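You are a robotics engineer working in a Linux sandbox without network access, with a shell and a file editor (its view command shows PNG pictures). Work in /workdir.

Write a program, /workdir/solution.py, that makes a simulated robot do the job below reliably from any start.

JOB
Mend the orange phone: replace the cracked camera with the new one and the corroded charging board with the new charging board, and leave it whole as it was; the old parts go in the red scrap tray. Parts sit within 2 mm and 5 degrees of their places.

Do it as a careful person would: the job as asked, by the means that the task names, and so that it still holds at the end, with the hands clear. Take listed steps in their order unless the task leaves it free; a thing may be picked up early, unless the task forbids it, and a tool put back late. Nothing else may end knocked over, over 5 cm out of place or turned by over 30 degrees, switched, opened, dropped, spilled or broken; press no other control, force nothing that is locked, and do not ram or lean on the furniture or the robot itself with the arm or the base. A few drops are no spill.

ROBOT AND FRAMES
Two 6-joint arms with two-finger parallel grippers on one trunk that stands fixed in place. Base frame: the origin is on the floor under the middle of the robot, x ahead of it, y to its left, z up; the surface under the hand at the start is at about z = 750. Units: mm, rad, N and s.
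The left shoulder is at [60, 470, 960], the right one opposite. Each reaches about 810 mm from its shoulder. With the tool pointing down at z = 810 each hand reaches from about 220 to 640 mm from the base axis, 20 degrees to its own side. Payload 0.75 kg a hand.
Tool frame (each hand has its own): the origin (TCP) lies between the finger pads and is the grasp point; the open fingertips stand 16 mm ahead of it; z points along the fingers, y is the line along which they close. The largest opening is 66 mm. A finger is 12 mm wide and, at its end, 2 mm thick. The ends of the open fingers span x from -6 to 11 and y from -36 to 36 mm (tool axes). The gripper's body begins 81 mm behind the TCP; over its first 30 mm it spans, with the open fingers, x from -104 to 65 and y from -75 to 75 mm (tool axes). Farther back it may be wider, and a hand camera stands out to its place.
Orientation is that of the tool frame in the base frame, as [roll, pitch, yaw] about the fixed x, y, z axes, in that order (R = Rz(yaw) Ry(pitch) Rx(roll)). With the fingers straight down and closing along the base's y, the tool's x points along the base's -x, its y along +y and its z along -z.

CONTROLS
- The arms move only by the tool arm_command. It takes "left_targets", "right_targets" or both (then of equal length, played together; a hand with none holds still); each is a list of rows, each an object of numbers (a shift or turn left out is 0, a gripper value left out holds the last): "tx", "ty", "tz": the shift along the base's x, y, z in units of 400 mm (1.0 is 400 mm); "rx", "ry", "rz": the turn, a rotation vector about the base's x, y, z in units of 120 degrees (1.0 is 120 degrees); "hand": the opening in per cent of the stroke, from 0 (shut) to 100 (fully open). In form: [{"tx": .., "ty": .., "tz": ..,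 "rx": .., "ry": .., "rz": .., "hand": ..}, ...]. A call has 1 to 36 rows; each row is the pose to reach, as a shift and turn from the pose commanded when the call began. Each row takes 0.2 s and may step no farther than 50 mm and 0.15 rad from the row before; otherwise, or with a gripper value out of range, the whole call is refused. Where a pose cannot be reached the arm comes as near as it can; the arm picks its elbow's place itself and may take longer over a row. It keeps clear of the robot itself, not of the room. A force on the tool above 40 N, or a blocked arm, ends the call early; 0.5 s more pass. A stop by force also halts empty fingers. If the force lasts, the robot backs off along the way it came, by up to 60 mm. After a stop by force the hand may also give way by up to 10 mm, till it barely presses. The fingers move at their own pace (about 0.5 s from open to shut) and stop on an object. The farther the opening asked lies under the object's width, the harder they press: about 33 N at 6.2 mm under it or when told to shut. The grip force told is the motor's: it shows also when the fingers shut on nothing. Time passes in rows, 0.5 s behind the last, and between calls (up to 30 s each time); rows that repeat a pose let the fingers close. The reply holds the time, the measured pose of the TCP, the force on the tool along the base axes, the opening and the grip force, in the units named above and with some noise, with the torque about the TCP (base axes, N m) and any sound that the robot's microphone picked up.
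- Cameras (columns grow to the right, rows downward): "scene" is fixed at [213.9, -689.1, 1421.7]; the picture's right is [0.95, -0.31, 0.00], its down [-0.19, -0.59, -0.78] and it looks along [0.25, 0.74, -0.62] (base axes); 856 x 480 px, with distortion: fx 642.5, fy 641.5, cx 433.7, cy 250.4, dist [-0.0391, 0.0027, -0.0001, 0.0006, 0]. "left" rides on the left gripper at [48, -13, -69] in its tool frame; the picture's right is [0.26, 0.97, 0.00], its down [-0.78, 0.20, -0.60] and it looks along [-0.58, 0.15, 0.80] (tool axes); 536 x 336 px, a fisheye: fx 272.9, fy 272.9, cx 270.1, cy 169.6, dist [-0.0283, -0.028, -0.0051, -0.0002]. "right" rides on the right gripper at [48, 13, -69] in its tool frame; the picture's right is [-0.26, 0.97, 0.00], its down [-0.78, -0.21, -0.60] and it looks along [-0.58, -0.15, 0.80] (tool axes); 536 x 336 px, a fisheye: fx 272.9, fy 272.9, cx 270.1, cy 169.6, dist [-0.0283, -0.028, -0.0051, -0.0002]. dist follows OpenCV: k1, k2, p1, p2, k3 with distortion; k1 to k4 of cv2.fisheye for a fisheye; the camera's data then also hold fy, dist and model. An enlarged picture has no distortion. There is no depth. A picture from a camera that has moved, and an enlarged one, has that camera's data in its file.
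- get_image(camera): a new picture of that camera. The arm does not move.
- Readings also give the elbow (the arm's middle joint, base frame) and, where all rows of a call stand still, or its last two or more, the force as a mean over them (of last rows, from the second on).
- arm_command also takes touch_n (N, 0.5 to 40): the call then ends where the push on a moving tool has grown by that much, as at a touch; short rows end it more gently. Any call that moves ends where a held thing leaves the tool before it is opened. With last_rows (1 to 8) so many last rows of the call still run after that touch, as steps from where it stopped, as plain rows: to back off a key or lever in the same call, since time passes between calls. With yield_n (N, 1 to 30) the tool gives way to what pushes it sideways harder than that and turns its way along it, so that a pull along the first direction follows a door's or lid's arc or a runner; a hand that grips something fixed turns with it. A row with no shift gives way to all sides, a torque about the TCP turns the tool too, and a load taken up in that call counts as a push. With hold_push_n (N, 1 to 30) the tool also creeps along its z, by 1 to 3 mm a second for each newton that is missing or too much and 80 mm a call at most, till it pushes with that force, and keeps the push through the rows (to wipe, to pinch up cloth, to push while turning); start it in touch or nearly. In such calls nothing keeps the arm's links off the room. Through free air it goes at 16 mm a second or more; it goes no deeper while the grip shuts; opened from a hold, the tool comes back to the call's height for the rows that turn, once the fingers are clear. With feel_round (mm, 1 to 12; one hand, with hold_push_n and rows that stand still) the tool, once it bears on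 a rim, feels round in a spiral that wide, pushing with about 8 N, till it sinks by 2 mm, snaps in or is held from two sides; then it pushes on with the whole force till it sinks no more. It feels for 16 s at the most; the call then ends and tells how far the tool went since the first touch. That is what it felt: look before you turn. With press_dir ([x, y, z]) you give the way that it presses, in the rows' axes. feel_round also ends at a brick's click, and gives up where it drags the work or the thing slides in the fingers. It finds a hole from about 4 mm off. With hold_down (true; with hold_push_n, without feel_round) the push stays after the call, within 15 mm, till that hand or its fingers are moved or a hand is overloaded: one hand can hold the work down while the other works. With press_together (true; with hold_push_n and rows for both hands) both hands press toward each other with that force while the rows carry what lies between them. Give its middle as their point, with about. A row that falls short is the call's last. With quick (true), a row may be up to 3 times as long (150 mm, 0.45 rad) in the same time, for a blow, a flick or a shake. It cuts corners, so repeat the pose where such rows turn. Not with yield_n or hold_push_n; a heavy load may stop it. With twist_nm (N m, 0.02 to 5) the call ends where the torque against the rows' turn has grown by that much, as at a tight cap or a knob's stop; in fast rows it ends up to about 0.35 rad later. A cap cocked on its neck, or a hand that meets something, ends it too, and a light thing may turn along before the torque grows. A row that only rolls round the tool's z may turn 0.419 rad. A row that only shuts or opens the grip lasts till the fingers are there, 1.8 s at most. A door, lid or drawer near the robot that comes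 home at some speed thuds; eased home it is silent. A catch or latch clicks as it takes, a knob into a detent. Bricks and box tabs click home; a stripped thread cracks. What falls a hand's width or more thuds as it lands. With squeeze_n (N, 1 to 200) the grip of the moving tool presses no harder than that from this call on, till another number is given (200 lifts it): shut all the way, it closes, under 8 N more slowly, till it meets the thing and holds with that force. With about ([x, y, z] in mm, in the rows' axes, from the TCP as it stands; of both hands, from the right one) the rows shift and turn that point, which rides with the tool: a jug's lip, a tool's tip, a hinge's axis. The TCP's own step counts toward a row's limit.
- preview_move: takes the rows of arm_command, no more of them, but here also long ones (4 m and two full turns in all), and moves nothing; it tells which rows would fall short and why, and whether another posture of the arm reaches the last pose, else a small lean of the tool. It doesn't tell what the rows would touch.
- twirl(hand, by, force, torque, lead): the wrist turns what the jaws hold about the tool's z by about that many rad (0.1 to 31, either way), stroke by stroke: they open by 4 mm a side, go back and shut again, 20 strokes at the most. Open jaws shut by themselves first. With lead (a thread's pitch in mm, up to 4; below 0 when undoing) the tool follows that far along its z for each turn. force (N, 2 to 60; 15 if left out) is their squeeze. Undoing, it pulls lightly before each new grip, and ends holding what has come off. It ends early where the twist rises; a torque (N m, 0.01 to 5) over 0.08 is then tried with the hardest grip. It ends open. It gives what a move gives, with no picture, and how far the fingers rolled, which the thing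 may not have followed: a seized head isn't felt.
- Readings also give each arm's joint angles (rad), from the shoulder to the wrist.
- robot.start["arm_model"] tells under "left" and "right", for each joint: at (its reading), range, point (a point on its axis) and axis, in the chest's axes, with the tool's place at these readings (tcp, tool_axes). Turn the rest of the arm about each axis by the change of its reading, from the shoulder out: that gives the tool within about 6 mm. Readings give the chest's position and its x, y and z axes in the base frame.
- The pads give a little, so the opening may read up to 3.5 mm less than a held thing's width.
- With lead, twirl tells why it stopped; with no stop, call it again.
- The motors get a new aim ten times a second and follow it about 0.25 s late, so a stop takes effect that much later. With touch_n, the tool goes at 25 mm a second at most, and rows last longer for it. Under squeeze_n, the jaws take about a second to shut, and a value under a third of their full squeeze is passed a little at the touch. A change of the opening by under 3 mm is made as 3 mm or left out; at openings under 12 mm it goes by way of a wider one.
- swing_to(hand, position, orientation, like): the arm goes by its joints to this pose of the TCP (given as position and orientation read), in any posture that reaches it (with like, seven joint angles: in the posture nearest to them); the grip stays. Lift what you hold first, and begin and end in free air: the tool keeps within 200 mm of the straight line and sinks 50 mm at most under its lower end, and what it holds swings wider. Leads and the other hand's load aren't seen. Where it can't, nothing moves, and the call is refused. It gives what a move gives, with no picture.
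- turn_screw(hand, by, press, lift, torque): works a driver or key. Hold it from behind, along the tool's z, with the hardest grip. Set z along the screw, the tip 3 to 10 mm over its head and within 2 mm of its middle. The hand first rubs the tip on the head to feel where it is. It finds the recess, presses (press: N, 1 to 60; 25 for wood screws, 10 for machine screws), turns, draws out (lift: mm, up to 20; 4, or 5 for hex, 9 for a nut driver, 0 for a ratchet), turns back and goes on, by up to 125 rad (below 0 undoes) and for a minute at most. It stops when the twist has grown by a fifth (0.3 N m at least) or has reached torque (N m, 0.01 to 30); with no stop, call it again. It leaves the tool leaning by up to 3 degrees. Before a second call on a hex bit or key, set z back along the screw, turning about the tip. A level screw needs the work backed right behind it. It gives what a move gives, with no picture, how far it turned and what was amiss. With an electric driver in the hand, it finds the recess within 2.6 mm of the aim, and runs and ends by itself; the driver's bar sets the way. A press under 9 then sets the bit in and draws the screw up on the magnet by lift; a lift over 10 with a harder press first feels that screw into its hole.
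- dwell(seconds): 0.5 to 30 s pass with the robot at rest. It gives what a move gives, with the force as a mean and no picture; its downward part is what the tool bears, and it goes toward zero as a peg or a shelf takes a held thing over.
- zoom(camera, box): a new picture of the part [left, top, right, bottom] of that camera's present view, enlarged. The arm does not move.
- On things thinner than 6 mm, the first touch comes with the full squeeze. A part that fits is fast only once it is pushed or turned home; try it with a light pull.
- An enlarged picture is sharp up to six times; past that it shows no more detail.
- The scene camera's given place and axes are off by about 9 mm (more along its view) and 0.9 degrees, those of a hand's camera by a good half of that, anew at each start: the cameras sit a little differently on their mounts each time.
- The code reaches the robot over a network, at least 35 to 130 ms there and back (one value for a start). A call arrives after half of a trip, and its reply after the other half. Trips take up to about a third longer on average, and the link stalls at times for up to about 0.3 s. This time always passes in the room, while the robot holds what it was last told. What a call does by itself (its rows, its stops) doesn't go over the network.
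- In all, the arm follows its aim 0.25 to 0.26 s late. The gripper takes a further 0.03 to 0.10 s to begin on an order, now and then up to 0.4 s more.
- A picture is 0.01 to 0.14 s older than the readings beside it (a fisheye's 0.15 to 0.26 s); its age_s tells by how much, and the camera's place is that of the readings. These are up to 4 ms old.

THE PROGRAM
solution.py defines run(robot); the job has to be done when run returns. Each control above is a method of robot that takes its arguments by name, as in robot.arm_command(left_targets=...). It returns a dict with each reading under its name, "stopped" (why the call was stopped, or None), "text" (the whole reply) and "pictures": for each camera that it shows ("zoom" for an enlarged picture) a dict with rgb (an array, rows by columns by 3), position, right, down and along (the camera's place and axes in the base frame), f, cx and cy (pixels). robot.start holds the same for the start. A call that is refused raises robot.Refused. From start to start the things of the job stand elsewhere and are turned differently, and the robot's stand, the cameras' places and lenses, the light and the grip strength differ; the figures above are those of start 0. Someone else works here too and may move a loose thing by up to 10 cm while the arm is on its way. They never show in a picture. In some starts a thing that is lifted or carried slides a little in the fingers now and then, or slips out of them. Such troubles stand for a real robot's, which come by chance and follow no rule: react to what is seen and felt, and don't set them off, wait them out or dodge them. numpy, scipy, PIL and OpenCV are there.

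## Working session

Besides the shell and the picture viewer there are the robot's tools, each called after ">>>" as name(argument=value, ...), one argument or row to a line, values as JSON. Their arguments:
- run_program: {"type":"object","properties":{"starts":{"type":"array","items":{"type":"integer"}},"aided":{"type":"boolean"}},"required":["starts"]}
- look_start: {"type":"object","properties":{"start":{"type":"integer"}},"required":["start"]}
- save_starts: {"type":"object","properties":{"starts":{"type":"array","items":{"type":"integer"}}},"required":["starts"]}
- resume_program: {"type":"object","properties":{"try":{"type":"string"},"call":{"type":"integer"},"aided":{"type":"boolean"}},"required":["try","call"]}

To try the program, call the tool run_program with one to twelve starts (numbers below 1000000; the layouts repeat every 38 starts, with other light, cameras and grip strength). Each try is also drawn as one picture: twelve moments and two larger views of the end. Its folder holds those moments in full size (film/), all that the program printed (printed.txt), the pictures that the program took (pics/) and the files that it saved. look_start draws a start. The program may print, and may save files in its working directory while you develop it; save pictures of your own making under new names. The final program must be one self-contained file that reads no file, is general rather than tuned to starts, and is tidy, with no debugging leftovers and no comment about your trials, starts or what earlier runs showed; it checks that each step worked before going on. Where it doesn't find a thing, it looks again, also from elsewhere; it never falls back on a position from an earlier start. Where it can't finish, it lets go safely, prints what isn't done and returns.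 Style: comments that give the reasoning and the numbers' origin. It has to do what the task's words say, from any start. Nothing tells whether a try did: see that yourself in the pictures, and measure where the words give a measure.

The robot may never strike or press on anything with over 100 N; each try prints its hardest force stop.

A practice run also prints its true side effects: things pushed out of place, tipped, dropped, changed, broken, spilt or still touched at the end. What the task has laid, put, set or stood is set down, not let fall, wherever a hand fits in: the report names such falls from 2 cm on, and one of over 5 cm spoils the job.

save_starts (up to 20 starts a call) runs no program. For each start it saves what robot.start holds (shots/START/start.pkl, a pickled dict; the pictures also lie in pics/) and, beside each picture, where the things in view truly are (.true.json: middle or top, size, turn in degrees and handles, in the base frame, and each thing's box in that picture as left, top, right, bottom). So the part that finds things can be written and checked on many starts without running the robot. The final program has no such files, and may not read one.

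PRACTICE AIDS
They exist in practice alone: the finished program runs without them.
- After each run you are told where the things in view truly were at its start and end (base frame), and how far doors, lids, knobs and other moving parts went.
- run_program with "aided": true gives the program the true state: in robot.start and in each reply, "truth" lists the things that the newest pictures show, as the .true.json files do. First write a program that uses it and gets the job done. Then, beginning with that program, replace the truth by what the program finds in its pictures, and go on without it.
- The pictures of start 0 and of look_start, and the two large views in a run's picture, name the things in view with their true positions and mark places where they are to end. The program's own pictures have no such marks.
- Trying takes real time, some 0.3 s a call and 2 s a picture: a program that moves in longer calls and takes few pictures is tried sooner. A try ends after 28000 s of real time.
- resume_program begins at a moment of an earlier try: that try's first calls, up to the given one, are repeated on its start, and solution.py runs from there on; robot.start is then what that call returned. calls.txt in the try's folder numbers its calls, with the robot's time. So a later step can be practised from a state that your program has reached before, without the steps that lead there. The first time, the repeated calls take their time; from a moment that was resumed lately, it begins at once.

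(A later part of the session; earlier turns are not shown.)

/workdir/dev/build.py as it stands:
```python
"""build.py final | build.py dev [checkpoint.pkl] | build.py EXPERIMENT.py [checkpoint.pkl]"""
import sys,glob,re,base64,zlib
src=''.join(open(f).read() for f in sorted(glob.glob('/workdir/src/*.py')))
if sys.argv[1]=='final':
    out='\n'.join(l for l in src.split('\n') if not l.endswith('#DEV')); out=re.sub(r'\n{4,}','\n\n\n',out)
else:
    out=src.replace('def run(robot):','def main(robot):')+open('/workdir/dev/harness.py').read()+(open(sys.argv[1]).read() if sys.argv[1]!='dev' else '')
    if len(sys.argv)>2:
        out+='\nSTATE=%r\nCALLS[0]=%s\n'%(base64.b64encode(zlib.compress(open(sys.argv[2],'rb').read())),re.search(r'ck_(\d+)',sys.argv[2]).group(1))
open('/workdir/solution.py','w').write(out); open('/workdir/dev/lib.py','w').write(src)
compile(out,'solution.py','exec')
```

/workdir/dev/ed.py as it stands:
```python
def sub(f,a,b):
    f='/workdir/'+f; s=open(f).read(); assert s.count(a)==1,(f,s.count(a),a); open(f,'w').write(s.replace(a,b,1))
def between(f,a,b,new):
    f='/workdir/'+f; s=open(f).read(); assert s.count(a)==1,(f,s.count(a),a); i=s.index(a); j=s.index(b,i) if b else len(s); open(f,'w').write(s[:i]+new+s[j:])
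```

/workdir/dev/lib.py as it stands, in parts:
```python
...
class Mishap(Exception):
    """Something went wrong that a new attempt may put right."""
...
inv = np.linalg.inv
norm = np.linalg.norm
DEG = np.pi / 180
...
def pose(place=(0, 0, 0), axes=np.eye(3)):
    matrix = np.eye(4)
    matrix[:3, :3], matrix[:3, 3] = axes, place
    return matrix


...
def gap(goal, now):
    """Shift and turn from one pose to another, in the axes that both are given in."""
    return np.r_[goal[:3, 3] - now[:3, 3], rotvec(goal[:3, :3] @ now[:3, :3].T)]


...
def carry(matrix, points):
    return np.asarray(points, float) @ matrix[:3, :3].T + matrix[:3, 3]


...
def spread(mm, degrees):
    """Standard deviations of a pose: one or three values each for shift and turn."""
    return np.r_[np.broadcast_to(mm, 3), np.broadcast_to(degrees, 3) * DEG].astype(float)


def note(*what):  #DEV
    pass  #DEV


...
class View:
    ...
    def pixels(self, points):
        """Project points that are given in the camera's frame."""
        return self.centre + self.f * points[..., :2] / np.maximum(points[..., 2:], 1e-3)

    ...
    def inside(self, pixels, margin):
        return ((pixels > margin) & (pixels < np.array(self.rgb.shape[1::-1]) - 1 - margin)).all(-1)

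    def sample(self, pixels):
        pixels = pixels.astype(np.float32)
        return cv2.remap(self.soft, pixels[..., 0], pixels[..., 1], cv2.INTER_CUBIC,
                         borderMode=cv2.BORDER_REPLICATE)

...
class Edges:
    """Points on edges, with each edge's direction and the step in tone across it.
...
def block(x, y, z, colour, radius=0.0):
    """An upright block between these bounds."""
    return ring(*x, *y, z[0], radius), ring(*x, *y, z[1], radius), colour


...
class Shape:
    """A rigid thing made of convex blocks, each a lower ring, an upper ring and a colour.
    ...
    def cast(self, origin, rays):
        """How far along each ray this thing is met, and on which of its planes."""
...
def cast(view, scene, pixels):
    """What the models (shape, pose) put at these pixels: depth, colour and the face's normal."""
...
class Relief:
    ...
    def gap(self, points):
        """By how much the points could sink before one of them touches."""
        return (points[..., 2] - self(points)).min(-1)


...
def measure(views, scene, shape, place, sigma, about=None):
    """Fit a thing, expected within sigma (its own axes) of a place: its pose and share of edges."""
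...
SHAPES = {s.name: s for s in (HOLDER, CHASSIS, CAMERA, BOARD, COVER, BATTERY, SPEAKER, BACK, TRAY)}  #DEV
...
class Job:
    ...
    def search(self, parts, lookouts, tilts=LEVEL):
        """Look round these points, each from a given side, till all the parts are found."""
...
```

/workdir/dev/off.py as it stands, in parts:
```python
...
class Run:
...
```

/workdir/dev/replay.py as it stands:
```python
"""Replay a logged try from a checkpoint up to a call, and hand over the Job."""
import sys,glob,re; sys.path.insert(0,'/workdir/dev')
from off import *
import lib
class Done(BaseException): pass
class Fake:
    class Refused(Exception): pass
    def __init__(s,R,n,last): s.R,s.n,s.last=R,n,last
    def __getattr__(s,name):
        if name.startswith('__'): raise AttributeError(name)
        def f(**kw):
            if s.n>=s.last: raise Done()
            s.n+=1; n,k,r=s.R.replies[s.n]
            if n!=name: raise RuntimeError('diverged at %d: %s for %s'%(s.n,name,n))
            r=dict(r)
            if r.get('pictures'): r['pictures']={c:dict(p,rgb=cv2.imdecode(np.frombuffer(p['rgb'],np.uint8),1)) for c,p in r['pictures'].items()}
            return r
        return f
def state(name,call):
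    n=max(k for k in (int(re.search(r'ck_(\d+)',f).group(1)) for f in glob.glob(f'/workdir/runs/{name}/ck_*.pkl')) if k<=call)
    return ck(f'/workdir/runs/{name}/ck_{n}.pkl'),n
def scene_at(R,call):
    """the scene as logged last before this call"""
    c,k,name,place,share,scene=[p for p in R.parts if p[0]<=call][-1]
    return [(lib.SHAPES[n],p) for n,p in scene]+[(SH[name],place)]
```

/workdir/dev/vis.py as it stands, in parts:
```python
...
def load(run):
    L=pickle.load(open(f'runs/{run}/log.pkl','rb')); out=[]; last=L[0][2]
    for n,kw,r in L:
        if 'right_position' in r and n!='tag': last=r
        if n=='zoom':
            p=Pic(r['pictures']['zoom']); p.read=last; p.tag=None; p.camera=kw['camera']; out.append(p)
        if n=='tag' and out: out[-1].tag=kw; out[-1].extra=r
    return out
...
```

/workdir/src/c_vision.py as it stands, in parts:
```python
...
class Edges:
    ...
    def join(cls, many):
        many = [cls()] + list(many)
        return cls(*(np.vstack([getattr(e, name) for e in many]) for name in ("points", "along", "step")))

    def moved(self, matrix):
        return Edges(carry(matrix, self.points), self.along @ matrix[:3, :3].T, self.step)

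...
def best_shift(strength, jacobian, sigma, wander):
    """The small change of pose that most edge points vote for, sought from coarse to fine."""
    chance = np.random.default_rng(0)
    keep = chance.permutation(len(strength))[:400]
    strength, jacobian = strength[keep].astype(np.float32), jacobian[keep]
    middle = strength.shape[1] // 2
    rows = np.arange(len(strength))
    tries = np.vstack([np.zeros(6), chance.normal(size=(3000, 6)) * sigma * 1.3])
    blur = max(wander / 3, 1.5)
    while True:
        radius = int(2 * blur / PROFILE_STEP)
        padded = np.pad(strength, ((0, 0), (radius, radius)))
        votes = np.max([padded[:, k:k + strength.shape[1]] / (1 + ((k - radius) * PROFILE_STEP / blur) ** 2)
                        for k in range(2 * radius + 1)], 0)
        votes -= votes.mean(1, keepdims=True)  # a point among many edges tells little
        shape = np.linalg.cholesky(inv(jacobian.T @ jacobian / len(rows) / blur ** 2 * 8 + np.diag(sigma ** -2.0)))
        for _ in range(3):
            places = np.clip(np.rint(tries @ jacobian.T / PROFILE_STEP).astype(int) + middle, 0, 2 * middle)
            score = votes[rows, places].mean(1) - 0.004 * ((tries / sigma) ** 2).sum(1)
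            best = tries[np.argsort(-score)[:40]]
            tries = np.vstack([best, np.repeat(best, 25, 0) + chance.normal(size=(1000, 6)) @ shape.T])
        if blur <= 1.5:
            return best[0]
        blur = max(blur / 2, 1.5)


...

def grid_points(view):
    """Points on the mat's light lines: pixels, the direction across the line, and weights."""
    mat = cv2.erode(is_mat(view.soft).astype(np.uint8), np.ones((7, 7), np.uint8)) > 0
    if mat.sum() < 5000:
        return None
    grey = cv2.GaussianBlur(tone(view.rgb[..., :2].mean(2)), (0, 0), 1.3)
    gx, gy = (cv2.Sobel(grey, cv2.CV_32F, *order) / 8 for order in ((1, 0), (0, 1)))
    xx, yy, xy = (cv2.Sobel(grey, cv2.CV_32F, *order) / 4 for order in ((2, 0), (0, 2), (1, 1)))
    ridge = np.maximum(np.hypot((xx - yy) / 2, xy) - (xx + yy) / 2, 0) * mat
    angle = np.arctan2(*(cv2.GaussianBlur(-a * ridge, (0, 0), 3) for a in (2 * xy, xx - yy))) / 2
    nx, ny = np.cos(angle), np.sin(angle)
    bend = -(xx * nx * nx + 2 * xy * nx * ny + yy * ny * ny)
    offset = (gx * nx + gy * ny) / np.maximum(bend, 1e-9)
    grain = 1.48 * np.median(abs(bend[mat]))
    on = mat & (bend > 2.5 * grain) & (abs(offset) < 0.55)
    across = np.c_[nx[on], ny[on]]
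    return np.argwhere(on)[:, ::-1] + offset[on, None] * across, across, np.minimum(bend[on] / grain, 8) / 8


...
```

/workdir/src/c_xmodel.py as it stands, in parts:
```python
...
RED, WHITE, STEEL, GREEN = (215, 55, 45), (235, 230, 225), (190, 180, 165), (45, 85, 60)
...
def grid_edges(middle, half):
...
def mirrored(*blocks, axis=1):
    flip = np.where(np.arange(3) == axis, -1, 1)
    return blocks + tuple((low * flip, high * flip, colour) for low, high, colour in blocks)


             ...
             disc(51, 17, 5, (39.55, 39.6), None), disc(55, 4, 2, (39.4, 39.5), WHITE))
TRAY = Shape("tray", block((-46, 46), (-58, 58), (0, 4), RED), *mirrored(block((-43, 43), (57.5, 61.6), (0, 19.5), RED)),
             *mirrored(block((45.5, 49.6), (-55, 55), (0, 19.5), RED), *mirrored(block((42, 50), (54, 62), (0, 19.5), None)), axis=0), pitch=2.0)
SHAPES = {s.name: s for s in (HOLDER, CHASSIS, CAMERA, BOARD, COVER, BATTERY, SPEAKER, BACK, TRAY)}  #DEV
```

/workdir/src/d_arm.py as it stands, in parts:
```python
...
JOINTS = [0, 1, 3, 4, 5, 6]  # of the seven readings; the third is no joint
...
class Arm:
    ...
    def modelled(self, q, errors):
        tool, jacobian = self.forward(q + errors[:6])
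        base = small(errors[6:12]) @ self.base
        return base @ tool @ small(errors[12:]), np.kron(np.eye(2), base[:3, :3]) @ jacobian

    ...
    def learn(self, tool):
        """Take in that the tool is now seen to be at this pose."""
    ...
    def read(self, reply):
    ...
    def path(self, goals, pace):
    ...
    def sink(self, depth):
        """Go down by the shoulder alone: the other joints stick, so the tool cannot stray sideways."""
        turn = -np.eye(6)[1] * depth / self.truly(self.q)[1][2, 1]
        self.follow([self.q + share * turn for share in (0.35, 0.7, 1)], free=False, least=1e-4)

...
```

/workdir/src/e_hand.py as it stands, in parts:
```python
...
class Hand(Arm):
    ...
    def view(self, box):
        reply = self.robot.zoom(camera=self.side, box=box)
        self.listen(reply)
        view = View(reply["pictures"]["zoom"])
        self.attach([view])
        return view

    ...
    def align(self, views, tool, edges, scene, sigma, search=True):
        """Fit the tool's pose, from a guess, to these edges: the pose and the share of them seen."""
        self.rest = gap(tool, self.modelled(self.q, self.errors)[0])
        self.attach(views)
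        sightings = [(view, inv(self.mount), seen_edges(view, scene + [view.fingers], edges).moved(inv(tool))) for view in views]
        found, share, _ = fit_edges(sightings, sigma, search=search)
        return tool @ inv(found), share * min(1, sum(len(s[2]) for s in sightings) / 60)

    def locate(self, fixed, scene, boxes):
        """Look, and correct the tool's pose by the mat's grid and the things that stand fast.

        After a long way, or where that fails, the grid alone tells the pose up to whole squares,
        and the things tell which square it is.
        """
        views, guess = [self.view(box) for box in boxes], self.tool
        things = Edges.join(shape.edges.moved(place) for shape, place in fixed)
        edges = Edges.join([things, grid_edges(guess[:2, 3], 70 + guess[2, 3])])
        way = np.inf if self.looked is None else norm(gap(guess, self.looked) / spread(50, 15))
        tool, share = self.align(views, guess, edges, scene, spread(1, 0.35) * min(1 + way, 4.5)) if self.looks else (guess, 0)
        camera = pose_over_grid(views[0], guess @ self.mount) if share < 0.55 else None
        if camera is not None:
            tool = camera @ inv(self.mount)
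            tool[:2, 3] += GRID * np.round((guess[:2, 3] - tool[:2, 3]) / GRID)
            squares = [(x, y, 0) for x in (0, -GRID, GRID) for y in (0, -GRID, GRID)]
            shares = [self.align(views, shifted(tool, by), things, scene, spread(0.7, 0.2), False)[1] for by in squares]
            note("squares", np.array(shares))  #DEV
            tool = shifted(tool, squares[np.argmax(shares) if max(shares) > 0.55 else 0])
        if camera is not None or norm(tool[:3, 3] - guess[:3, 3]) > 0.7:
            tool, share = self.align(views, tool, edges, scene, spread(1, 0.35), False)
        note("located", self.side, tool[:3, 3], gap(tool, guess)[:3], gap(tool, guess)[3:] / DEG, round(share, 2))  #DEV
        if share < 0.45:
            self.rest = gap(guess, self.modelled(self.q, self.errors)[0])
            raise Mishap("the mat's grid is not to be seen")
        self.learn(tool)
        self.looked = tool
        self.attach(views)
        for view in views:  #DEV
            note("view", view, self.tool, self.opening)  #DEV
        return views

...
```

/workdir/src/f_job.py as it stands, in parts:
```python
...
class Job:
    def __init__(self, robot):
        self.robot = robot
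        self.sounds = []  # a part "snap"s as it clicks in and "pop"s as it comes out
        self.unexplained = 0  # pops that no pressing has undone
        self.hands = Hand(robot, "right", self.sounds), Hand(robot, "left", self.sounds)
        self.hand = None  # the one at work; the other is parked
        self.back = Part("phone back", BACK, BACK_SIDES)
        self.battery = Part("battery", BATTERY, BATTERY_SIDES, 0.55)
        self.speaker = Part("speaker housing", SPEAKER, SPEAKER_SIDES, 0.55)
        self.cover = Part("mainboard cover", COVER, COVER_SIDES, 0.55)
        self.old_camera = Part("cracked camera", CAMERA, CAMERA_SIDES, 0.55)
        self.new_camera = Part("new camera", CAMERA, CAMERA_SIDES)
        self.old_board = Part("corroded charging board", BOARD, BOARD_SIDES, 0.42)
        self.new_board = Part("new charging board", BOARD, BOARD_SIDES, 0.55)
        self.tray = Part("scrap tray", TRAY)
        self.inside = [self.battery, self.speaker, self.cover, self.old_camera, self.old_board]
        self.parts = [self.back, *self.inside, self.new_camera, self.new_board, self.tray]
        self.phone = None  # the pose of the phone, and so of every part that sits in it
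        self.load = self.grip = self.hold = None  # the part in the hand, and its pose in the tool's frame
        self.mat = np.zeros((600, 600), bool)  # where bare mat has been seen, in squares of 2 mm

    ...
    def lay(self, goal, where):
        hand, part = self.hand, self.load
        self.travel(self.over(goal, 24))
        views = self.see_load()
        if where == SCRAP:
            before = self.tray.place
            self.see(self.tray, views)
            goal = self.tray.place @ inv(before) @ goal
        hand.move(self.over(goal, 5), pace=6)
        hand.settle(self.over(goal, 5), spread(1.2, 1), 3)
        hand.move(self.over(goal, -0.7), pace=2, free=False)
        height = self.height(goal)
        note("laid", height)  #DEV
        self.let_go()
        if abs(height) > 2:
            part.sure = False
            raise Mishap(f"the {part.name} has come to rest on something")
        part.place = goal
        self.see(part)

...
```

View /workdir/pics/t.png

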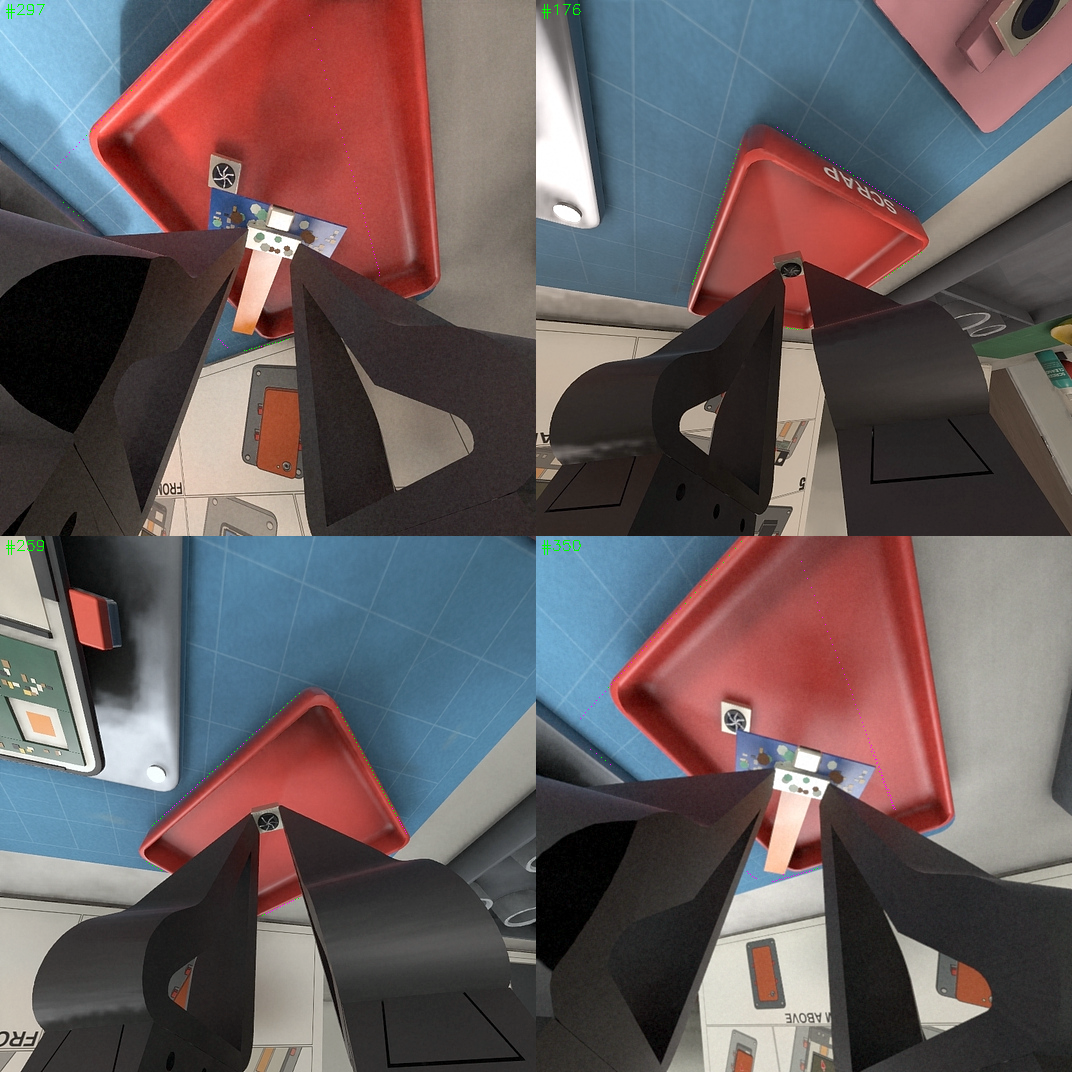

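```bash
cd /workdir && cat > /tmp/t7.py <<'E'
import sys,time; sys.path.insert(0,'/workdir/dev')
from replay import *
D=pickle.load(open('/tmp/tray.pkl','rb'))
D=[d for d in D if not (d[0]==5 and 70<d[1]<120) and (d[0],d[1]) not in((0,298),(10,351))]
# residuals of each kind of edge, in mm outward, with the tray at its true place
def edges(a1,b1,h,a0,b0,z0):
    out=[]
    for kind,(a,b,z) in enumerate(((a1,b1,h),(a0,b0,z0))):
        for sx in (-1,1):
            out.append((kind,0,Edges.line((sx*a,-50,z),(sx*a,50,z),(0,0,0),3)))
            out.append((kind,1,Edges.line((-38,sx*b,z),(38,sx*b,z),(0,0,0),3)))
    return out
rows=[]
for s,c,k,V,scene,p in D:
    scene=[(lib.SHAPES[n],q) for n,q in scene]
    for v in V:
        cam=carry(inv(p),v.pose[:3,3])
        for kind,ax,e in edges(50,62,20,50,62,0):
            sg=np.sign(e.points[0,ax]); outside=sg*cam[ax]-abs(e.points[0,ax])
            if (kind==1)!=(outside>0): continue
            P=carry(p,e.points); pc=carry(inv(v.pose),P); pix=v.pixels(pc)
            ok=v.inside(pix,25)&(pc[:,2]>20)
            if ok.sum()<6: continue
            d,col,_=cast(v,scene+[v.fingers],pix); ok&=(d>pc[:,2]-1)
            if ok.sum()<6: continue
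            o=np.zeros(3); o[ax]=sg; offs=np.arange(-6,6.01,0.1)
            line=v.pixels(carry(inv(v.pose)@p,e.points[ok][:,None]+offs[None,:,None]*o))
            c3=v.sample(line); r=np.log((c3[...,0]+10)/(c3[...,1]+10)); prof=np.median(r,0)
            if prof[:10].mean()-prof[-10:].mean()<0.5: continue
            g=np.median(c3,0); ge=norm(g[4:]-g[:-4],axis=1); i=ge.argmax()+2
            half=offs[np.argmax(prof<(prof[:10].mean()+prof[-10:].mean())/2)]
            slope=abs(outside)/(cam[2]-e.points[0,2])
            rows.append((kind,ax,slope,offs[i],half))
rows=np.array(rows)
for kind in (0,1):
    for lo,hi in ((0,.2),(.2,.4),(.4,.6),(.6,.9),(.9,1.3),(1.3,3)):
        m=(rows[:,0]==kind)&(rows[:,2]>=lo)&(rows[:,2]<hi)
        if m.sum(): print(kind,lo,hi,m.sum(),'grad %.2f +- %.2f  half %.2f +- %.2f'%(np.median(rows[m,3]),rows[m,3].std(),np.median(rows[m,4]),rows[m,4].std()))
E
python3 /tmp/t7.py
```

```text
0 0 0.2 27 grad -0.10 +- 1.32  half 0.40 +- 0.48
0 0.2 0.4 12 grad -1.50 +- 0.97  half -0.50 +- 0.45
0 0.4 0.6 14 grad -1.00 +- 1.32  half -1.50 +- 1.02
0 0.6 0.9 25 grad -1.30 +- 1.21  half -1.40 +- 0.51
0 0.9 1.3 28 grad -1.60 +- 1.59  half -1.85 +- 0.64
0 1.3 3 50 grad -1.75 +- 1.26  half -2.00 +- 0.61
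1 0 0.2 47 grad -0.90 +- 2.53  half -0.70 +- 0.64
1 0.2 0.4 24 grad -1.45 +- 2.58  half -1.70 +- 1.20
1 0.4 0.6 7 grad -2.20 +- 1.05  half -2.00 +- 0.41
1 0.6 0.9 13 grad -2.40 +- 1.27  half -2.20 +- 0.22
1 0.9 1.3 1 grad -2.50 +- 0.00  half -2.60 +- 0.00
```

```bash
cd /workdir && cat > /tmp/e1.py <<'E'
import sys; sys.path.insert(0,'/workdir/dev')
from ed import *
between('src/e_hand.py','    def locate(self','        self.learn(tool)','''    def locate(self, fixed, scene, boxes):
        """Look, and correct the tool's pose by the mat's grid and the things that stand fast."""
        views, guess = [self.view(box) for box in boxes], self.tool
        things = Edges.join(shape.edges.moved(place) for shape, place in fixed)
        edges = Edges.join([things, grid_edges(guess[:2, 3], 70 + guess[2, 3])])
        way = np.inf if self.looked is None else norm(gap(guess, self.looked) / spread(50, 15))
        tool, share = self.align(views, guess, edges, scene, spread(1, 0.35) * min(1 + way, 4.5)) if self.looks else (guess, 0)
        # The bare readings may be 12 mm and 10 degrees off. A right fit shows about 0.8 of the edges, a wrong one 0.4.
        for sought, sigma in ((edges, spread(6, 2.5)), (things, spread(8, 3)), (edges, spread(6, 5))):
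            if share < (0.6 if self.looks else 0.75):
                other = self.align(views, self.align(views, guess, sought, scene, sigma)[0], edges, scene, spread(2, 0.7))
                tool, share = other if other[1] > share + 0.08 else (tool, share)
        if norm(tool[:3, 3] - guess[:3, 3]) > 0.7:  # other edges are hidden from there
            tool, share = self.align(views, tool, edges, scene, spread(1, 0.35), False)
        note("located", self.side, tool[:3, 3], gap(tool, guess)[:3], gap(tool, guess)[3:] / DEG, round(share, 2))  #DEV
        if share < (0.45 if self.looks else 0.6):
            self.rest = gap(guess, self.modelled(self.q, self.errors)[0])
            raise Mishap("the mat's grid is not to be seen")
''')
s=open('/workdir/src/c_vision.py').read(); open('/workdir/src/c_vision.py','w').write(s[:s.index('\n\ndef grid_points')])
between('src/c_xmodel.py','TRAY = Shape','SHAPES =','''# The tray's edges are rounded, so its outline lies a little inside its 100 x 124 x 20 mm.
TRAY = Shape("tray", block((-46, 46), (-58, 58), (0, 4), RED), *mirrored(block((-43, 43), (57.5, 61.3), (1.8, 19.2), RED)),
             *mirrored(block((45.5, 49.3), (-55, 55), (1.8, 19.2), RED),
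                       *mirrored(block((42, 50), (54, 62), (0, 20), None)), axis=0), pitch=2.0)
''')
sub('src/f_job.py','''        height = self.height(goal)
        note("laid", height)  #DEV
''','''        for _ in range(3):
            if self.height(goal) > 0.8:
                hand.sink(self.height(goal) + 0.5)
        height = self.height(goal)
        note("laid", height)  #DEV
''')
E
python3 /tmp/e1.py; tail -8 src/c_vision.py; python3 dev/build.py dev; cat > /tmp/t8.py <<'E'
import sys,time; sys.path.insert(0,'/workdir/dev')
from replay import *
D=pickle.load(open('/tmp/tray.pkl','rb'))
D=[d for d in D if not (d[0]==5 and 70<d[1]<120) and (d[0],d[1]) not in((0,298),(10,351))]
o=[]
for s,c,k,V,scene,p in D:
    scene=[(lib.SHAPES[n],q) for n,q in scene]
    q,sh=measure(V,scene,TRAY,p,spread((2.5,2.5,.05),(.05,.05,2))); g=gap(q,p); o.append('%d/%d %.2f %s'%(s,c,sh,g[:2].round(1)))
print('; '.join(o))
# first looks: right and wrong solutions
C=pickle.load(open('/tmp/cases.pkl','rb'))
for s in (0,2,3,7,10,13):
    name='019_start%d'%s; R=Run(name); job,n=state(name,200); h=job.hands[0]
    h.errors[:]=0; h.rest[:]=0; h.looks=[]; h.looked=None
    h.read(R.replies[max(i for i in R.replies if i<10 and R.replies[i][0]!='zoom')][2]); C.append((s,10,h,R.views[10],[],None))
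rng=np.random.default_rng(0)
def nt(kind,*a):
    if kind=='located': LAST['loc']=a
lib.note=nt
for s,c,h0,v,scene,phone in C[::2]+C[-5::2]:
    scene=[(lib.SHAPES[n],p) for n,p in scene]; fixed=[(sh,p) for sh,p in scene if abs(p-phone).max()<1e-6]
    res=[]; first=None
    for k in (0,1,1,2,2,5):
        h=copy.deepcopy(h0); h.looks=[]; h.looked=None; h.view=lambda box:v; h.learn=lambda t:None
        h.errors[12:]=rng.normal(size=6)*spread(3,2)*k
        try: h.locate(fixed,scene,[0])
        except Mishap: pass
        a=LAST['loc']; first=a[1] if first is None else first; d=a[1]-first
        if not scene: d[:2]=(d[:2]+12.5)%25-12.5
        res.append('%.2f%s'%(a[4],'' if norm(d)<2.5 else '(%.0f)'%norm(d)))
    print(s,c,*res)
E
python3 /tmp/t8.py
```

```text
def is_mat(rgb):
    red, green, blue = np.moveaxis(rgb + 4.0, -1, 0)
    return (blue > 1.18 * red) & (green > 1.12 * red) & (green > 0.62 * blue) & (blue > 50)


def is_red(rgb):
    red, green, blue = np.moveaxis(rgb + 4.0, -1, 0)
    return (red > 1.6 * green) & (blue < 1.25 * green) & (blue > 0.62 * green)
0/51 0.81 [-0.   0.1]; 0/177 0.94 [-0.1 -0.9]; 0/318 0.69 [ 0.6 -0.8]; 0/327 0.92 [ 0.1 -0.8]; 0/348 0.93 [-0. -1.]; 1/51 0.88 [0.4 0.2]; 1/185 0.94 [0.1 1.3]; 1/251 0.80 [-0.5 -0.8]; 2/51 1.00 [-0.2  0. ]; 2/177 0.77 [-0.   2.2]; 2/306 0.91 [-1.   0.1]; 3/54 1.00 [0.  0.2]; 3/315 0.94 [ 0.2 -2.3]; 3/612 0.97 [-0.5 -1.2]; 5/54 0.98 [-0.6  0.1]; 5/60 0.98 [-0.5 -0. ]; 5/260 0.78 [-1.1 -0.1]; 5/350 0.99 [-0.5 -0.1]; 6/51 1.00 [-0.2 -0.3]; 6/178 1.00 [-0.7 -0. ]; 6/246 0.98 [-0.4 -0.3]; 7/51 0.86 [0.7 0. ]; 7/170 0.99 [-0.4  0. ]; 7/256 0.93 [-0.2  0.7]; 8/51 0.75 [ 0.2 -0.4]; 8/182 0.89 [ 0.1 -0.9]; 8/322 0.79 [-0.5 -0.9]; 9/51 1.00 [-0.3  0.3]; 9/204 0.89 [-0.  -0.6]; 9/338 0.91 [-1.   0.3]; 10/51 0.95 [-0.2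  0.3]; 10/173 0.91 [-0.2  0.8]; 10/371 0.97 [-0.1 -0.8]; 10/395 1.00 [ 1.3 -0.2]; 13/51 0.96 [-0.2 -0. ]; 13/175 0.87 [-0.2 -0.5]; 14/51 0.81 [0.  0.2]; 14/201 0.80 [-0.4 -0.7]; 14/315 0.95 [-1.   0.2]
0 278 0.77 0.77 0.77 0.77 0.77 0.76
2 280 0.75 0.74 0.74 0.74 0.74 0.25(39)
3 229 0.80 0.79 0.79 0.79 0.80 0.29(37)
5 80 0.75 0.76 0.74 0.74 0.76 0.63(36)
8 263 0.80 0.80 0.80 0.80 0.80 0.36(17)
9 312 0.81 0.81 0.81 0.81 0.81 0.56(17)
9 318 0.84 0.83 0.84 0.84 0.84 0.32(35)
10 326 0.80 0.80 0.80 0.80 0.80 0.34(34)
13 320 0.73 0.74 0.74 0.74 0.74 0.74
14 287 0.73 0.74 0.73 0.74 0.74 0.48(16)
14 293 0.70 0.70 0.69 0.69 0.70 0.70
0 10 0.91 0.91 0.92 0.92 0.93 0.93
3 10 0.78 0.78 0.76 0.78 0.76 0.78
10 10 0.88 0.90 0.89 0.90 0.89 0.89
2 10 0.88 0.89 0.89 0.88 0.90 0.11(25)
7 10 0.89 0.90 0.89 0.88 0.90 0.89
13 10 0.73 0.74 0.73 0.73 0.74 0.75
```

```bash
cd /workdir && sed -i 's/self.tray = Part("scrap tray", TRAY)/self.tray = Part("scrap tray", TRAY, least=0.55)/' src/f_job.py; show(){ awk -F'[][]' -v a=$2 -v b=$3 '$2>=a && $2<=b' runs/019_start$1/out.txt | cut -c1-190; echo; }; show 3 218 320 | grep -v -E "spot|squares"
```

```text
[225] mount [ 52.62  -9.63 -67.35] [-0.43 -0.04 -0.4 ] 0.9763888888888889 [0.16 0.21 0.18] [0.1  0.14 0.08]
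[226] located left [383.11 -16.16  99.43] [ -0.39 -14.54   1.11] [-2.69 -0.8   0.61] 0.37
[229] located left [422.25  54.88  95.54] [-0.86  9.56 -0.32] [-3.48  0.05  2.83] 0.29
[232] located left [340.53 -23.12  95.71] [ 4.53  2.1  -0.52] [1.83 1.25 2.2 ] 0.72
[236] located left [445.98   2.29  45.67] [ 2.26 -0.64  1.67] [-0.6   1.18 -0.06] 0.82
[236] see cracked camera [-59.55  90.77  -0.03] yaw 0.4 tilt 0.0 |true [-60.  91.   0.] 0 0 0.93
[239] located left [444.2    3.37  31.36] [0.36 0.26 0.2 ] [-0.08 -0.27  0.04] 0.81
[239] see cracked camera [-59.63  90.77  -0.06] yaw 1.0 tilt 0.0 |true [-60.  91.   0.] 0 0 0.88
[243]       settle 3 [-0.11  0.14  0.57] [ 0.15 -0.1   0.34]
[244]    down [ 0.4  -0.89  1.72] [-0.11 -0.04 -0.22]
[246]       settle 2 [-0.7  -0.24 -0.22] [-0.06  0.1  -0.12]
[247] gripped 0.0 [ 0.14 -2.03  3.58]
[247] MISHAP the fingers have missed the cracked camera
[254] located left [433.3   28.35  68.19] [ 1.1  -0.51  1.38] [-0.11  1.95 -0.29] 0.82
[258] located left [415.79  11.26  66.31] [-0.84 -0.27  0.16] [ 0.06 -0.16 -0.05] 0.83
[258] inspected cracked camera [-55.54  89.89   0.04] yaw 21.3 tilt 1.2 |true [-56.  90.   0.] 21 0 0.98
[258] PLAN in the scrap tray left grip [51. 17.] -90 lean 18 cracked camera [ 64.31 161.49   4.  ] yaw 60.0 tilt 0.0  5.7
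[262] located left [447.34   0.76  43.05] [ 0.44 -0.69 -0.79] [-0.16  0.16 -0.25] 0.9
[262] see cracked camera [-55.62  89.89   0.01] yaw 22.0 tilt 0.0 |true [-56.  90.   0.] 21 0 0.92
[265] located left [448.26   1.85  31.3 ] [-0.08 -0.27  0.  ] [0.09 0.1  0.01] 0.9
[265] see cracked camera [-55.62  89.93   0.02] yaw 22.3 tilt 0.0 |true [-56.  90.   0.] 21 0 0.92
[270]       settle 4 [-0.48 -0.52  0.5 ] [-0.09  0.07 -0.33]
[271]    down [1.17 0.03 1.4 ] [-0.05 -0.25  0.45]
[273]       settle 2 [-0.33  0.58 -0.46] [-0.11 -0.1  -0.11]
[274] gripped 0.0 [ 0.99 -1.15  4.07]
[274] MISHAP the fingers have missed the cracked camera
[281] located left [436.92  28.49  68.19] [0.28 0.49 0.36] [-0.05 -0.01  0.24] 0.82
[285] located left [419.44  11.75  64.01] [-0.45  0.13 -0.14] [-0.1  -0.07 -0.15] 0.83
[285] inspected cracked camera [-53.82  86.56  -0.2 ] yaw 41.5 tilt 1.6 |true [-54.  87.   0.] 42 0 0.97
[285] PLAN in the scrap tray left grip [51. 17.] -90 lean 18 cracked camera [ 64.31 161.49   4.  ] yaw 60.0 tilt 0.0  5.5
[289] located left [450.21  -2.27  45.91] [ 0.19 -0.45 -0.17] [ 0.17  0.1  -0.08] 0.84
[289] see cracked camera [-53.97  86.65  -0.01] yaw 42.4 tilt 0.0 |true [-54.  87.   0.] 42 0 0.97
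[292] located left [449.49  -2.32  31.5 ] [-0.02  0.04  0.02] [-0.12 -0.17  0.05] 0.8
[292] see cracked camera [-54.    86.6   -0.01] yaw 42.1 tilt 0.0 |true [-54.  87.   0.] 42 0 0.91
[294]       settle 1 [-0.57  0.36 -0.99] [0.08 0.09 0.03]
[295]    down [ 1.91 -1.94  3.37] [-0.52 -0.44 -0.09]
[298] located left [446.92   0.76  28.43] [-0.64  0.27 -0.28] [ 0.23  0.13 -0.03] 0.76
[298] see cracked camera [-54.91  87.57  -0.01] yaw 42.2 tilt 0.0 |true [-54.  87.   0.] 42 0 0.75
[299]       settle 0 [ 0.31  0.45 -0.9 ] [ 0.25  0.01 -0.01]
[300]    down [ 0.72 -1.62  2.79] [-0.57 -0.26 -0.05]
[303] located left [448.43  -0.87  31.56] [ 0.37 -0.5   0.2 ] [-0.23 -0.1   0.11] 0.81
[303] see cracked camera [-54.01  86.61  -0.01] yaw 42.4 tilt 0.0 |true [-54.  87.   0.] 42 0 0.93
[304]       settle 0 [-0.04  0.3  -0.99] [ 0.49  0.12 -0.04]
[305]    down [-0.54 -0.35 -0.55] [-0.61  0.13  0.23]
[305]       settle 0 [0.54 0.35 0.55] [ 0.61 -0.13 -0.23]
[306] gripped 10.5 [0.5  0.11 0.19]
[308] located left [448.87  -1.24  19.2 ] [-0.01  0.07  0.15] [-0.07 -0.01 -0.05] 0.81
[308] load cracked camera [-53.61  85.74   0.39] yaw 42.5 tilt 0.2 |true [-54.  86.   1.] 42 1 0.94 [ 0.7  -0.05  0.05 -0.12  0.26  0.03]
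[312] located left [449.24  -1.24  31.02] [ 0.12 -0.04 -0.08] [ 0.07  0.05 -0.03] 0.78
[312] load cracked camera [-53.31  86.    12.41] yaw 42.5 tilt 0.8 |true [-53.  86.  13.] 42 0 0.94 [-0.22  0.09  0.19 -0.02  0.55 -0.01]
[315] located left [566.01  75.07  46.34] [-0.6   1.35 -0.85] [0.05 0.09 0.11] 0.89
[315] load cracked camera [ 63.1  162.5   27.11] yaw 59.9 tilt 0.3 |true [ 64. 163.  27.] 60 1 0.58 [-0.67 -0.06 -0.62  0.03  0.23  0.  ]
[315] see scrap tray [ 90.87 137.15   0.  ] yaw 7.6 tilt 0.0 |true [ 90. 137.   0.] -82 0 0.79
[317]       settle 1 [ 0.15 -0.22  0.55] [ 0.03 -0.08 -0.21]
[318] laid 0.45426977067918983
```

```bash
cd /workdir && cat > /tmp/a2.py <<'E'
import sys,re; sys.path.insert(0,'/workdir/dev')
from off import *
R=Run('019_start3'); F={e[1]:e[2] for e in R.L if e[0]=='follow'}
for c in list(range(242,249))+list(range(269,275))+[294,295,299,300,304,305,306]:
    n,kw,r=R.replies[c]
    print(c,r.get('left_position'),r.get('left_wrist_force'),r.get('left_opening'),np.array(r['left_joint angles'])[JOINTS].tolist(),end=' ')
    if c in F:
        a=F[c]; print('want',((a[2]-a[1])*1e3).round(0),'got',((a[3]-a[1])*1e3).round(0),'bias',(a[8][:6]*1e3).round(0))
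    else: print()
rows=[]
for s in (0,1,2,3,5,6,7,8,9,10,13,14):
    R=Run('019_start%d'%s); side='right'
    for l in open('/workdir/runs/019_start%d/out.txt'%s):
        if 'located' in l: side=l.split()[2]
        if 'PLAN' in l: pl=l
        m=re.match(r'\[(\d+)\] gripped (\S+) \[(.*)\]',l)
        if m:
            r=R.replies[int(m.group(1))][2]; d=np.array(m.group(3).split(),float)
            rows.append((r[side+'_joint angles'][3],side,s,int(m.group(1)),float(m.group(2)),d,re.search(r'lean (\d+)',pl).group(1)))
rows.sort(key=lambda r:r[0])
for r in rows[:45]: print(*r)
print(np.std([r[5] for r in rows[45:]],0),np.abs([r[5] for r in rows[45:]]).max(0))
E
python3 /tmp/a2.py
```

```text
242 [438.4, -14.2, 778.0] [-7.6, 11.4, 2.0] 19.4 [0.998, 1.019, 0.895, -0.33, 1.026, 1.103] want [ 1.  4. -3.  1. -3. -3.] got [ 0.  3. -7.  4. -7. -8.] bias [-0.  0. -0.  0. -0.  0.]
243 [437.4, -12.5, 775.5] [2.9, -4.4, 2.1] 19.4 [0.998, 1.021, 0.902, -0.33, 1.026, 1.103] want [0. 2. 2. 0. 5. 0.] got [-1. -1.  9.  1. -3. -2.] bias [-0.  0. -0.  0. -0.  0.]
244 [437.2, -12.5, 773.2] [-3.5, 4.3, 3.5] 19.4 [0.998, 1.028, 0.895, -0.33, 1.03, 1.103] want [0. 7. 0. 0. 0. 0.] got [ 1.  9. -9. -2.  7.  2.] bias [-0.  0. -0.  0. -0.  0.]
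245 [436.9, -11.1, 770.2] [3.5, -4.4, 1.5] 19.4 [0.998, 1.028, 0.904, -0.333, 1.023, 1.11] want [0. 3. 0. 0. 2. 4.] got [-1.  1.  9. -2. -7.  8.] bias [-0.  0. -0.  0. -0.  0.]
246 [437.5, -11.4, 771.7] [-8.9, 14.1, 2.2] 19.4 [0.998, 1.028, 0.899, -0.335, 1.03, 1.11] want [ 1.  0. -5. -0.  6. -2.] got [ 1.  2. -8. -2.  8. -0.] bias [-0.  0. -0.  0. -0.  0.]
247 [437.6, -13.4, 775.3] [-5.0, 7.2, -0.4] 0.0 [1.0, 1.028, 0.89, -0.337, 1.035, 1.11] 
248 [438.1, -13.6, 775.6] [-1.3, 4.2, -1.5] 6.1 [1.0, 1.028, 0.888, -0.339, 1.033, 1.11] 
269 [444.0, -11.6, 776.6] [-2.1, 2.6, 1.5] 19.4 [0.874, 0.925, 1.093, 0.101, 0.768, -0.421] want [ 0.  2. -3.  0.  8.  0.] got [-0.  0.  1. -2. -1. -2.] bias [-0.  1.  0.  0.  2.  0.]
270 [443.0, -10.7, 775.5] [2.1, -3.6, 1.7] 19.4 [0.874, 0.925, 1.094, 0.103, 0.771, -0.41] want [-0.  0.  0.  6.  5.  3.] got [-0.  0.  2.  2.  3. 11.] bias [-0.  1.  0.  1.  2.  0.]
271 [443.1, -10.5, 772.8] [-1.1, 0.7, 1.9] 19.4 [0.874, 0.932, 1.093, 0.103, 0.771, -0.408] want [0. 7. 0. 0. 0. 0.] got [ 0.  6. -2. -2. -2.  3.] bias [-0.  1.  0.  1.  2.  0.]
272 [442.1, -10.6, 772.5] [-9.0, 10.6, 2.8] 19.4 [0.874, 0.932, 1.093, 0.11, 0.773, -0.415] want [ -0.   3.  -1.   7.   3. -11.] got [-0. -0.  2.  8.  1. -8.] bias [-0.  1.  0.  1.  2.  0.]
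273 [442.3, -11.1, 771.8] [-9.5, 12.7, 3.4] 19.4 [0.874, 0.937, 1.084, 0.108, 0.78, -0.417] want [ 0.  3. -2.  0.  2. -4.] got [  1.   6. -11.  -3.  10.   1.] bias [-0.  1.  0.  1.  2.  0.]
274 [443.3, -12.2, 775.9] [-2.3, 2.8, -0.7] 0.0 [0.874, 0.93, 1.084, 0.11, 0.778, -0.417] 
294 [444.4, -16.2, 777.5] [-9.5, 11.8, 1.7] 19.7 [0.915, 0.934, 1.073, -0.056, 0.771, 0.061] want [ 0.  3. -1.  0.  8.  0.] got [-0.  4. -6.  1. 10. -2.] bias [-0.  1.  0.  1.  2.  1.]
295 [444.9, -16.7, 775.3] [1.6, -1.4, 2.1] 19.7 [0.915, 0.937, 1.075, -0.056, 0.761, 0.061] want [0. 9. 0. 0. 0. 0.] got [-0.  4.  0.  0. -9. -1.] bias [-0.  1.  0.  1.  2.  1.]
299 [443.2, -15.6, 777.7] [1.4, -1.4, 2.6] 19.7 [0.915, 0.925, 1.091, -0.052, 0.756, 0.061] want [ -0.   7.   7.  -3. -31.   2.] got [  0.   5.   8.   0. -34.   1.] bias [-0.  1.  0.  1.  2.  1.]
300 [443.4, -15.7, 775.0] [-0.4, 1.7, 3.0] 19.7 [0.915, 0.93, 1.091, -0.054, 0.75, 0.061] want [0. 9. 0. 0. 0. 0.] got [-0.  5.  0.  0. -6. -1.] bias [-0.  1.  0.  1.  2.  1.]
304 [444.1, -15.9, 777.6] [-5.9, 8.2, 3.1] 19.7 [0.915, 0.929, 1.082, -0.054, 0.761, 0.065] want [  1.  20. -13.  -5.  -6.   6.] got [ -0.  16.  -6.  -0. -17.   4.] bias [-0.  2. -0.  1.  2.  1.]
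305 [442.7, -14.9, 771.4] [-6.7, 8.8, 3.2] 19.7 [0.915, 0.937, 1.087, -0.051, 0.756, 0.065] want [0. 9. 0. 0. 0. 0.] got [-0.  9.  3.  5. -5.  1.] bias [-0.  2. -0.  1.  2.  1.]
306 [443.2, -14.8, 771.6] [0.4, -0.6, 0.1] 10.5 [0.915, 0.937, 1.087, -0.054, 0.754, 0.066] 
0.66 right 0 206 10.8 [-0.26 -0.53 -0.03] 18
0.665 right 13 229 10.9 [-0.21 -0.1   0.58] 12
0.677 right 8 202 10.6 [0. 0. 0.] 18
0.682 right 7 204 10.7 [ 0.19  0.21 -0.29] 12
0.721 right 10 193 10.8 [0.48 0.41 0.28] 18
0.735 right 3 158 56.8 [-0.19 -0.51  0.1 ] 12
0.747 right 3 199 10.5 [0.09 0.2  0.39] 18
0.761 right 3 638 18.7 [-0.3  0.  -0.2] 12
0.771 right 1 202 10.9 [-0.   -0.5   0.68] 18
0.794 right 0 375 18.9 [-0.1  -0.13 -0.25] 0
0.796 right 3 524 10.5 [-0.01  0.51  0.3 ] 18
0.799 right 7 136 57.0 [-0.29 -0.7  -0.19] 0
0.803 right 9 233 10.7 [-0.57 -0.34  0.6 ] 18
0.808 right 3 98 52.7 [ 0.3  -0.09  0.11] 0
0.81 right 8 357 18.6 [0.1 0.2 0.5] 0
0.813 right 9 373 18.8 [ 0.23 -0.02 -0.38] 6
0.815 right 2 214 10.6 [-0.29 -0.3  -0.11] 18
0.829 right 1 148 56.9 [ 0.2 -0.  -0.1] 6
0.834 right 2 344 18.7 [ 0.19  0.49 -0.18] 6
0.843 right 8 146 57.0 [ 0.   -0.19 -0.  ] 0
0.852 right 10 430 18.7 [ 0.07  0.1  -0.12] 0
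0.855 right 14 229 10.6 [0.2  0.49 0.51] 18
0.855 right 14 338 18.6 [0.21 0.58 0.22] 6
0.866 right 10 140 56.9 [ 0.11 -0.21  2.39] 0
0.871 left 3 340 10.9 [-0.7  -0.31 -0.28] 0
0.871 right 13 139 56.8 [ 0.1 -0.3 -0.1] 6
0.876 right 2 139 56.9 [-0.19 -0.39 -0.91] 6
0.883 right 7 282 18.9 [0.1  0.21 0.21] 6
0.89 left 3 247 0.0 [ 0.14 -2.03  3.58] 18
0.89 right 9 149 56.8 [ 0.29 -0.36  1.19] 6
0.925 right 1 278 18.9 [0.6  0.69 0.32] 0
0.925 left 3 381 10.9 [ 0.1 -0.   0. ] 18
0.932 right 14 150 57.0 [ 0.2  0.1 -0. ] 6
0.937 right 3 69 62.9 [-0.1 -0.7 -0.1] 6
0.942 right 0 141 57.0 [-0.  -0.3  0. ] 6
0.953 right 7 161 10.7 [-0.49 -0.31 -0.01] 12
1.012 right 1 64 62.9 [-0.1  -0.8  -0.21] 0
1.021 right 1 176 10.8 [ 0.02 -1.41 -0.12] 18
1.038 right 13 61 62.7 [ 0.39  0.19 -0.02] 0
1.045 left 0 339 18.9 [ 0.2 -0.1  0.1] 6
1.045 left 8 280 18.6 [-0.1  -0.01 -0.1 ] 6
1.049 right 1 92 52.9 [ 0.4 -0.2  0.1] 0
1.049 right 2 63 62.8 [-0.21  0.4  -0.2 ] 0
1.051 right 9 66 62.9 [-0.1   0.48  0.2 ] 0
1.07 right 2 87 52.7 [-0.   0.2 -0.1] 0
[0.38 0.5  0.43] [1.08 1.4  4.07]
```

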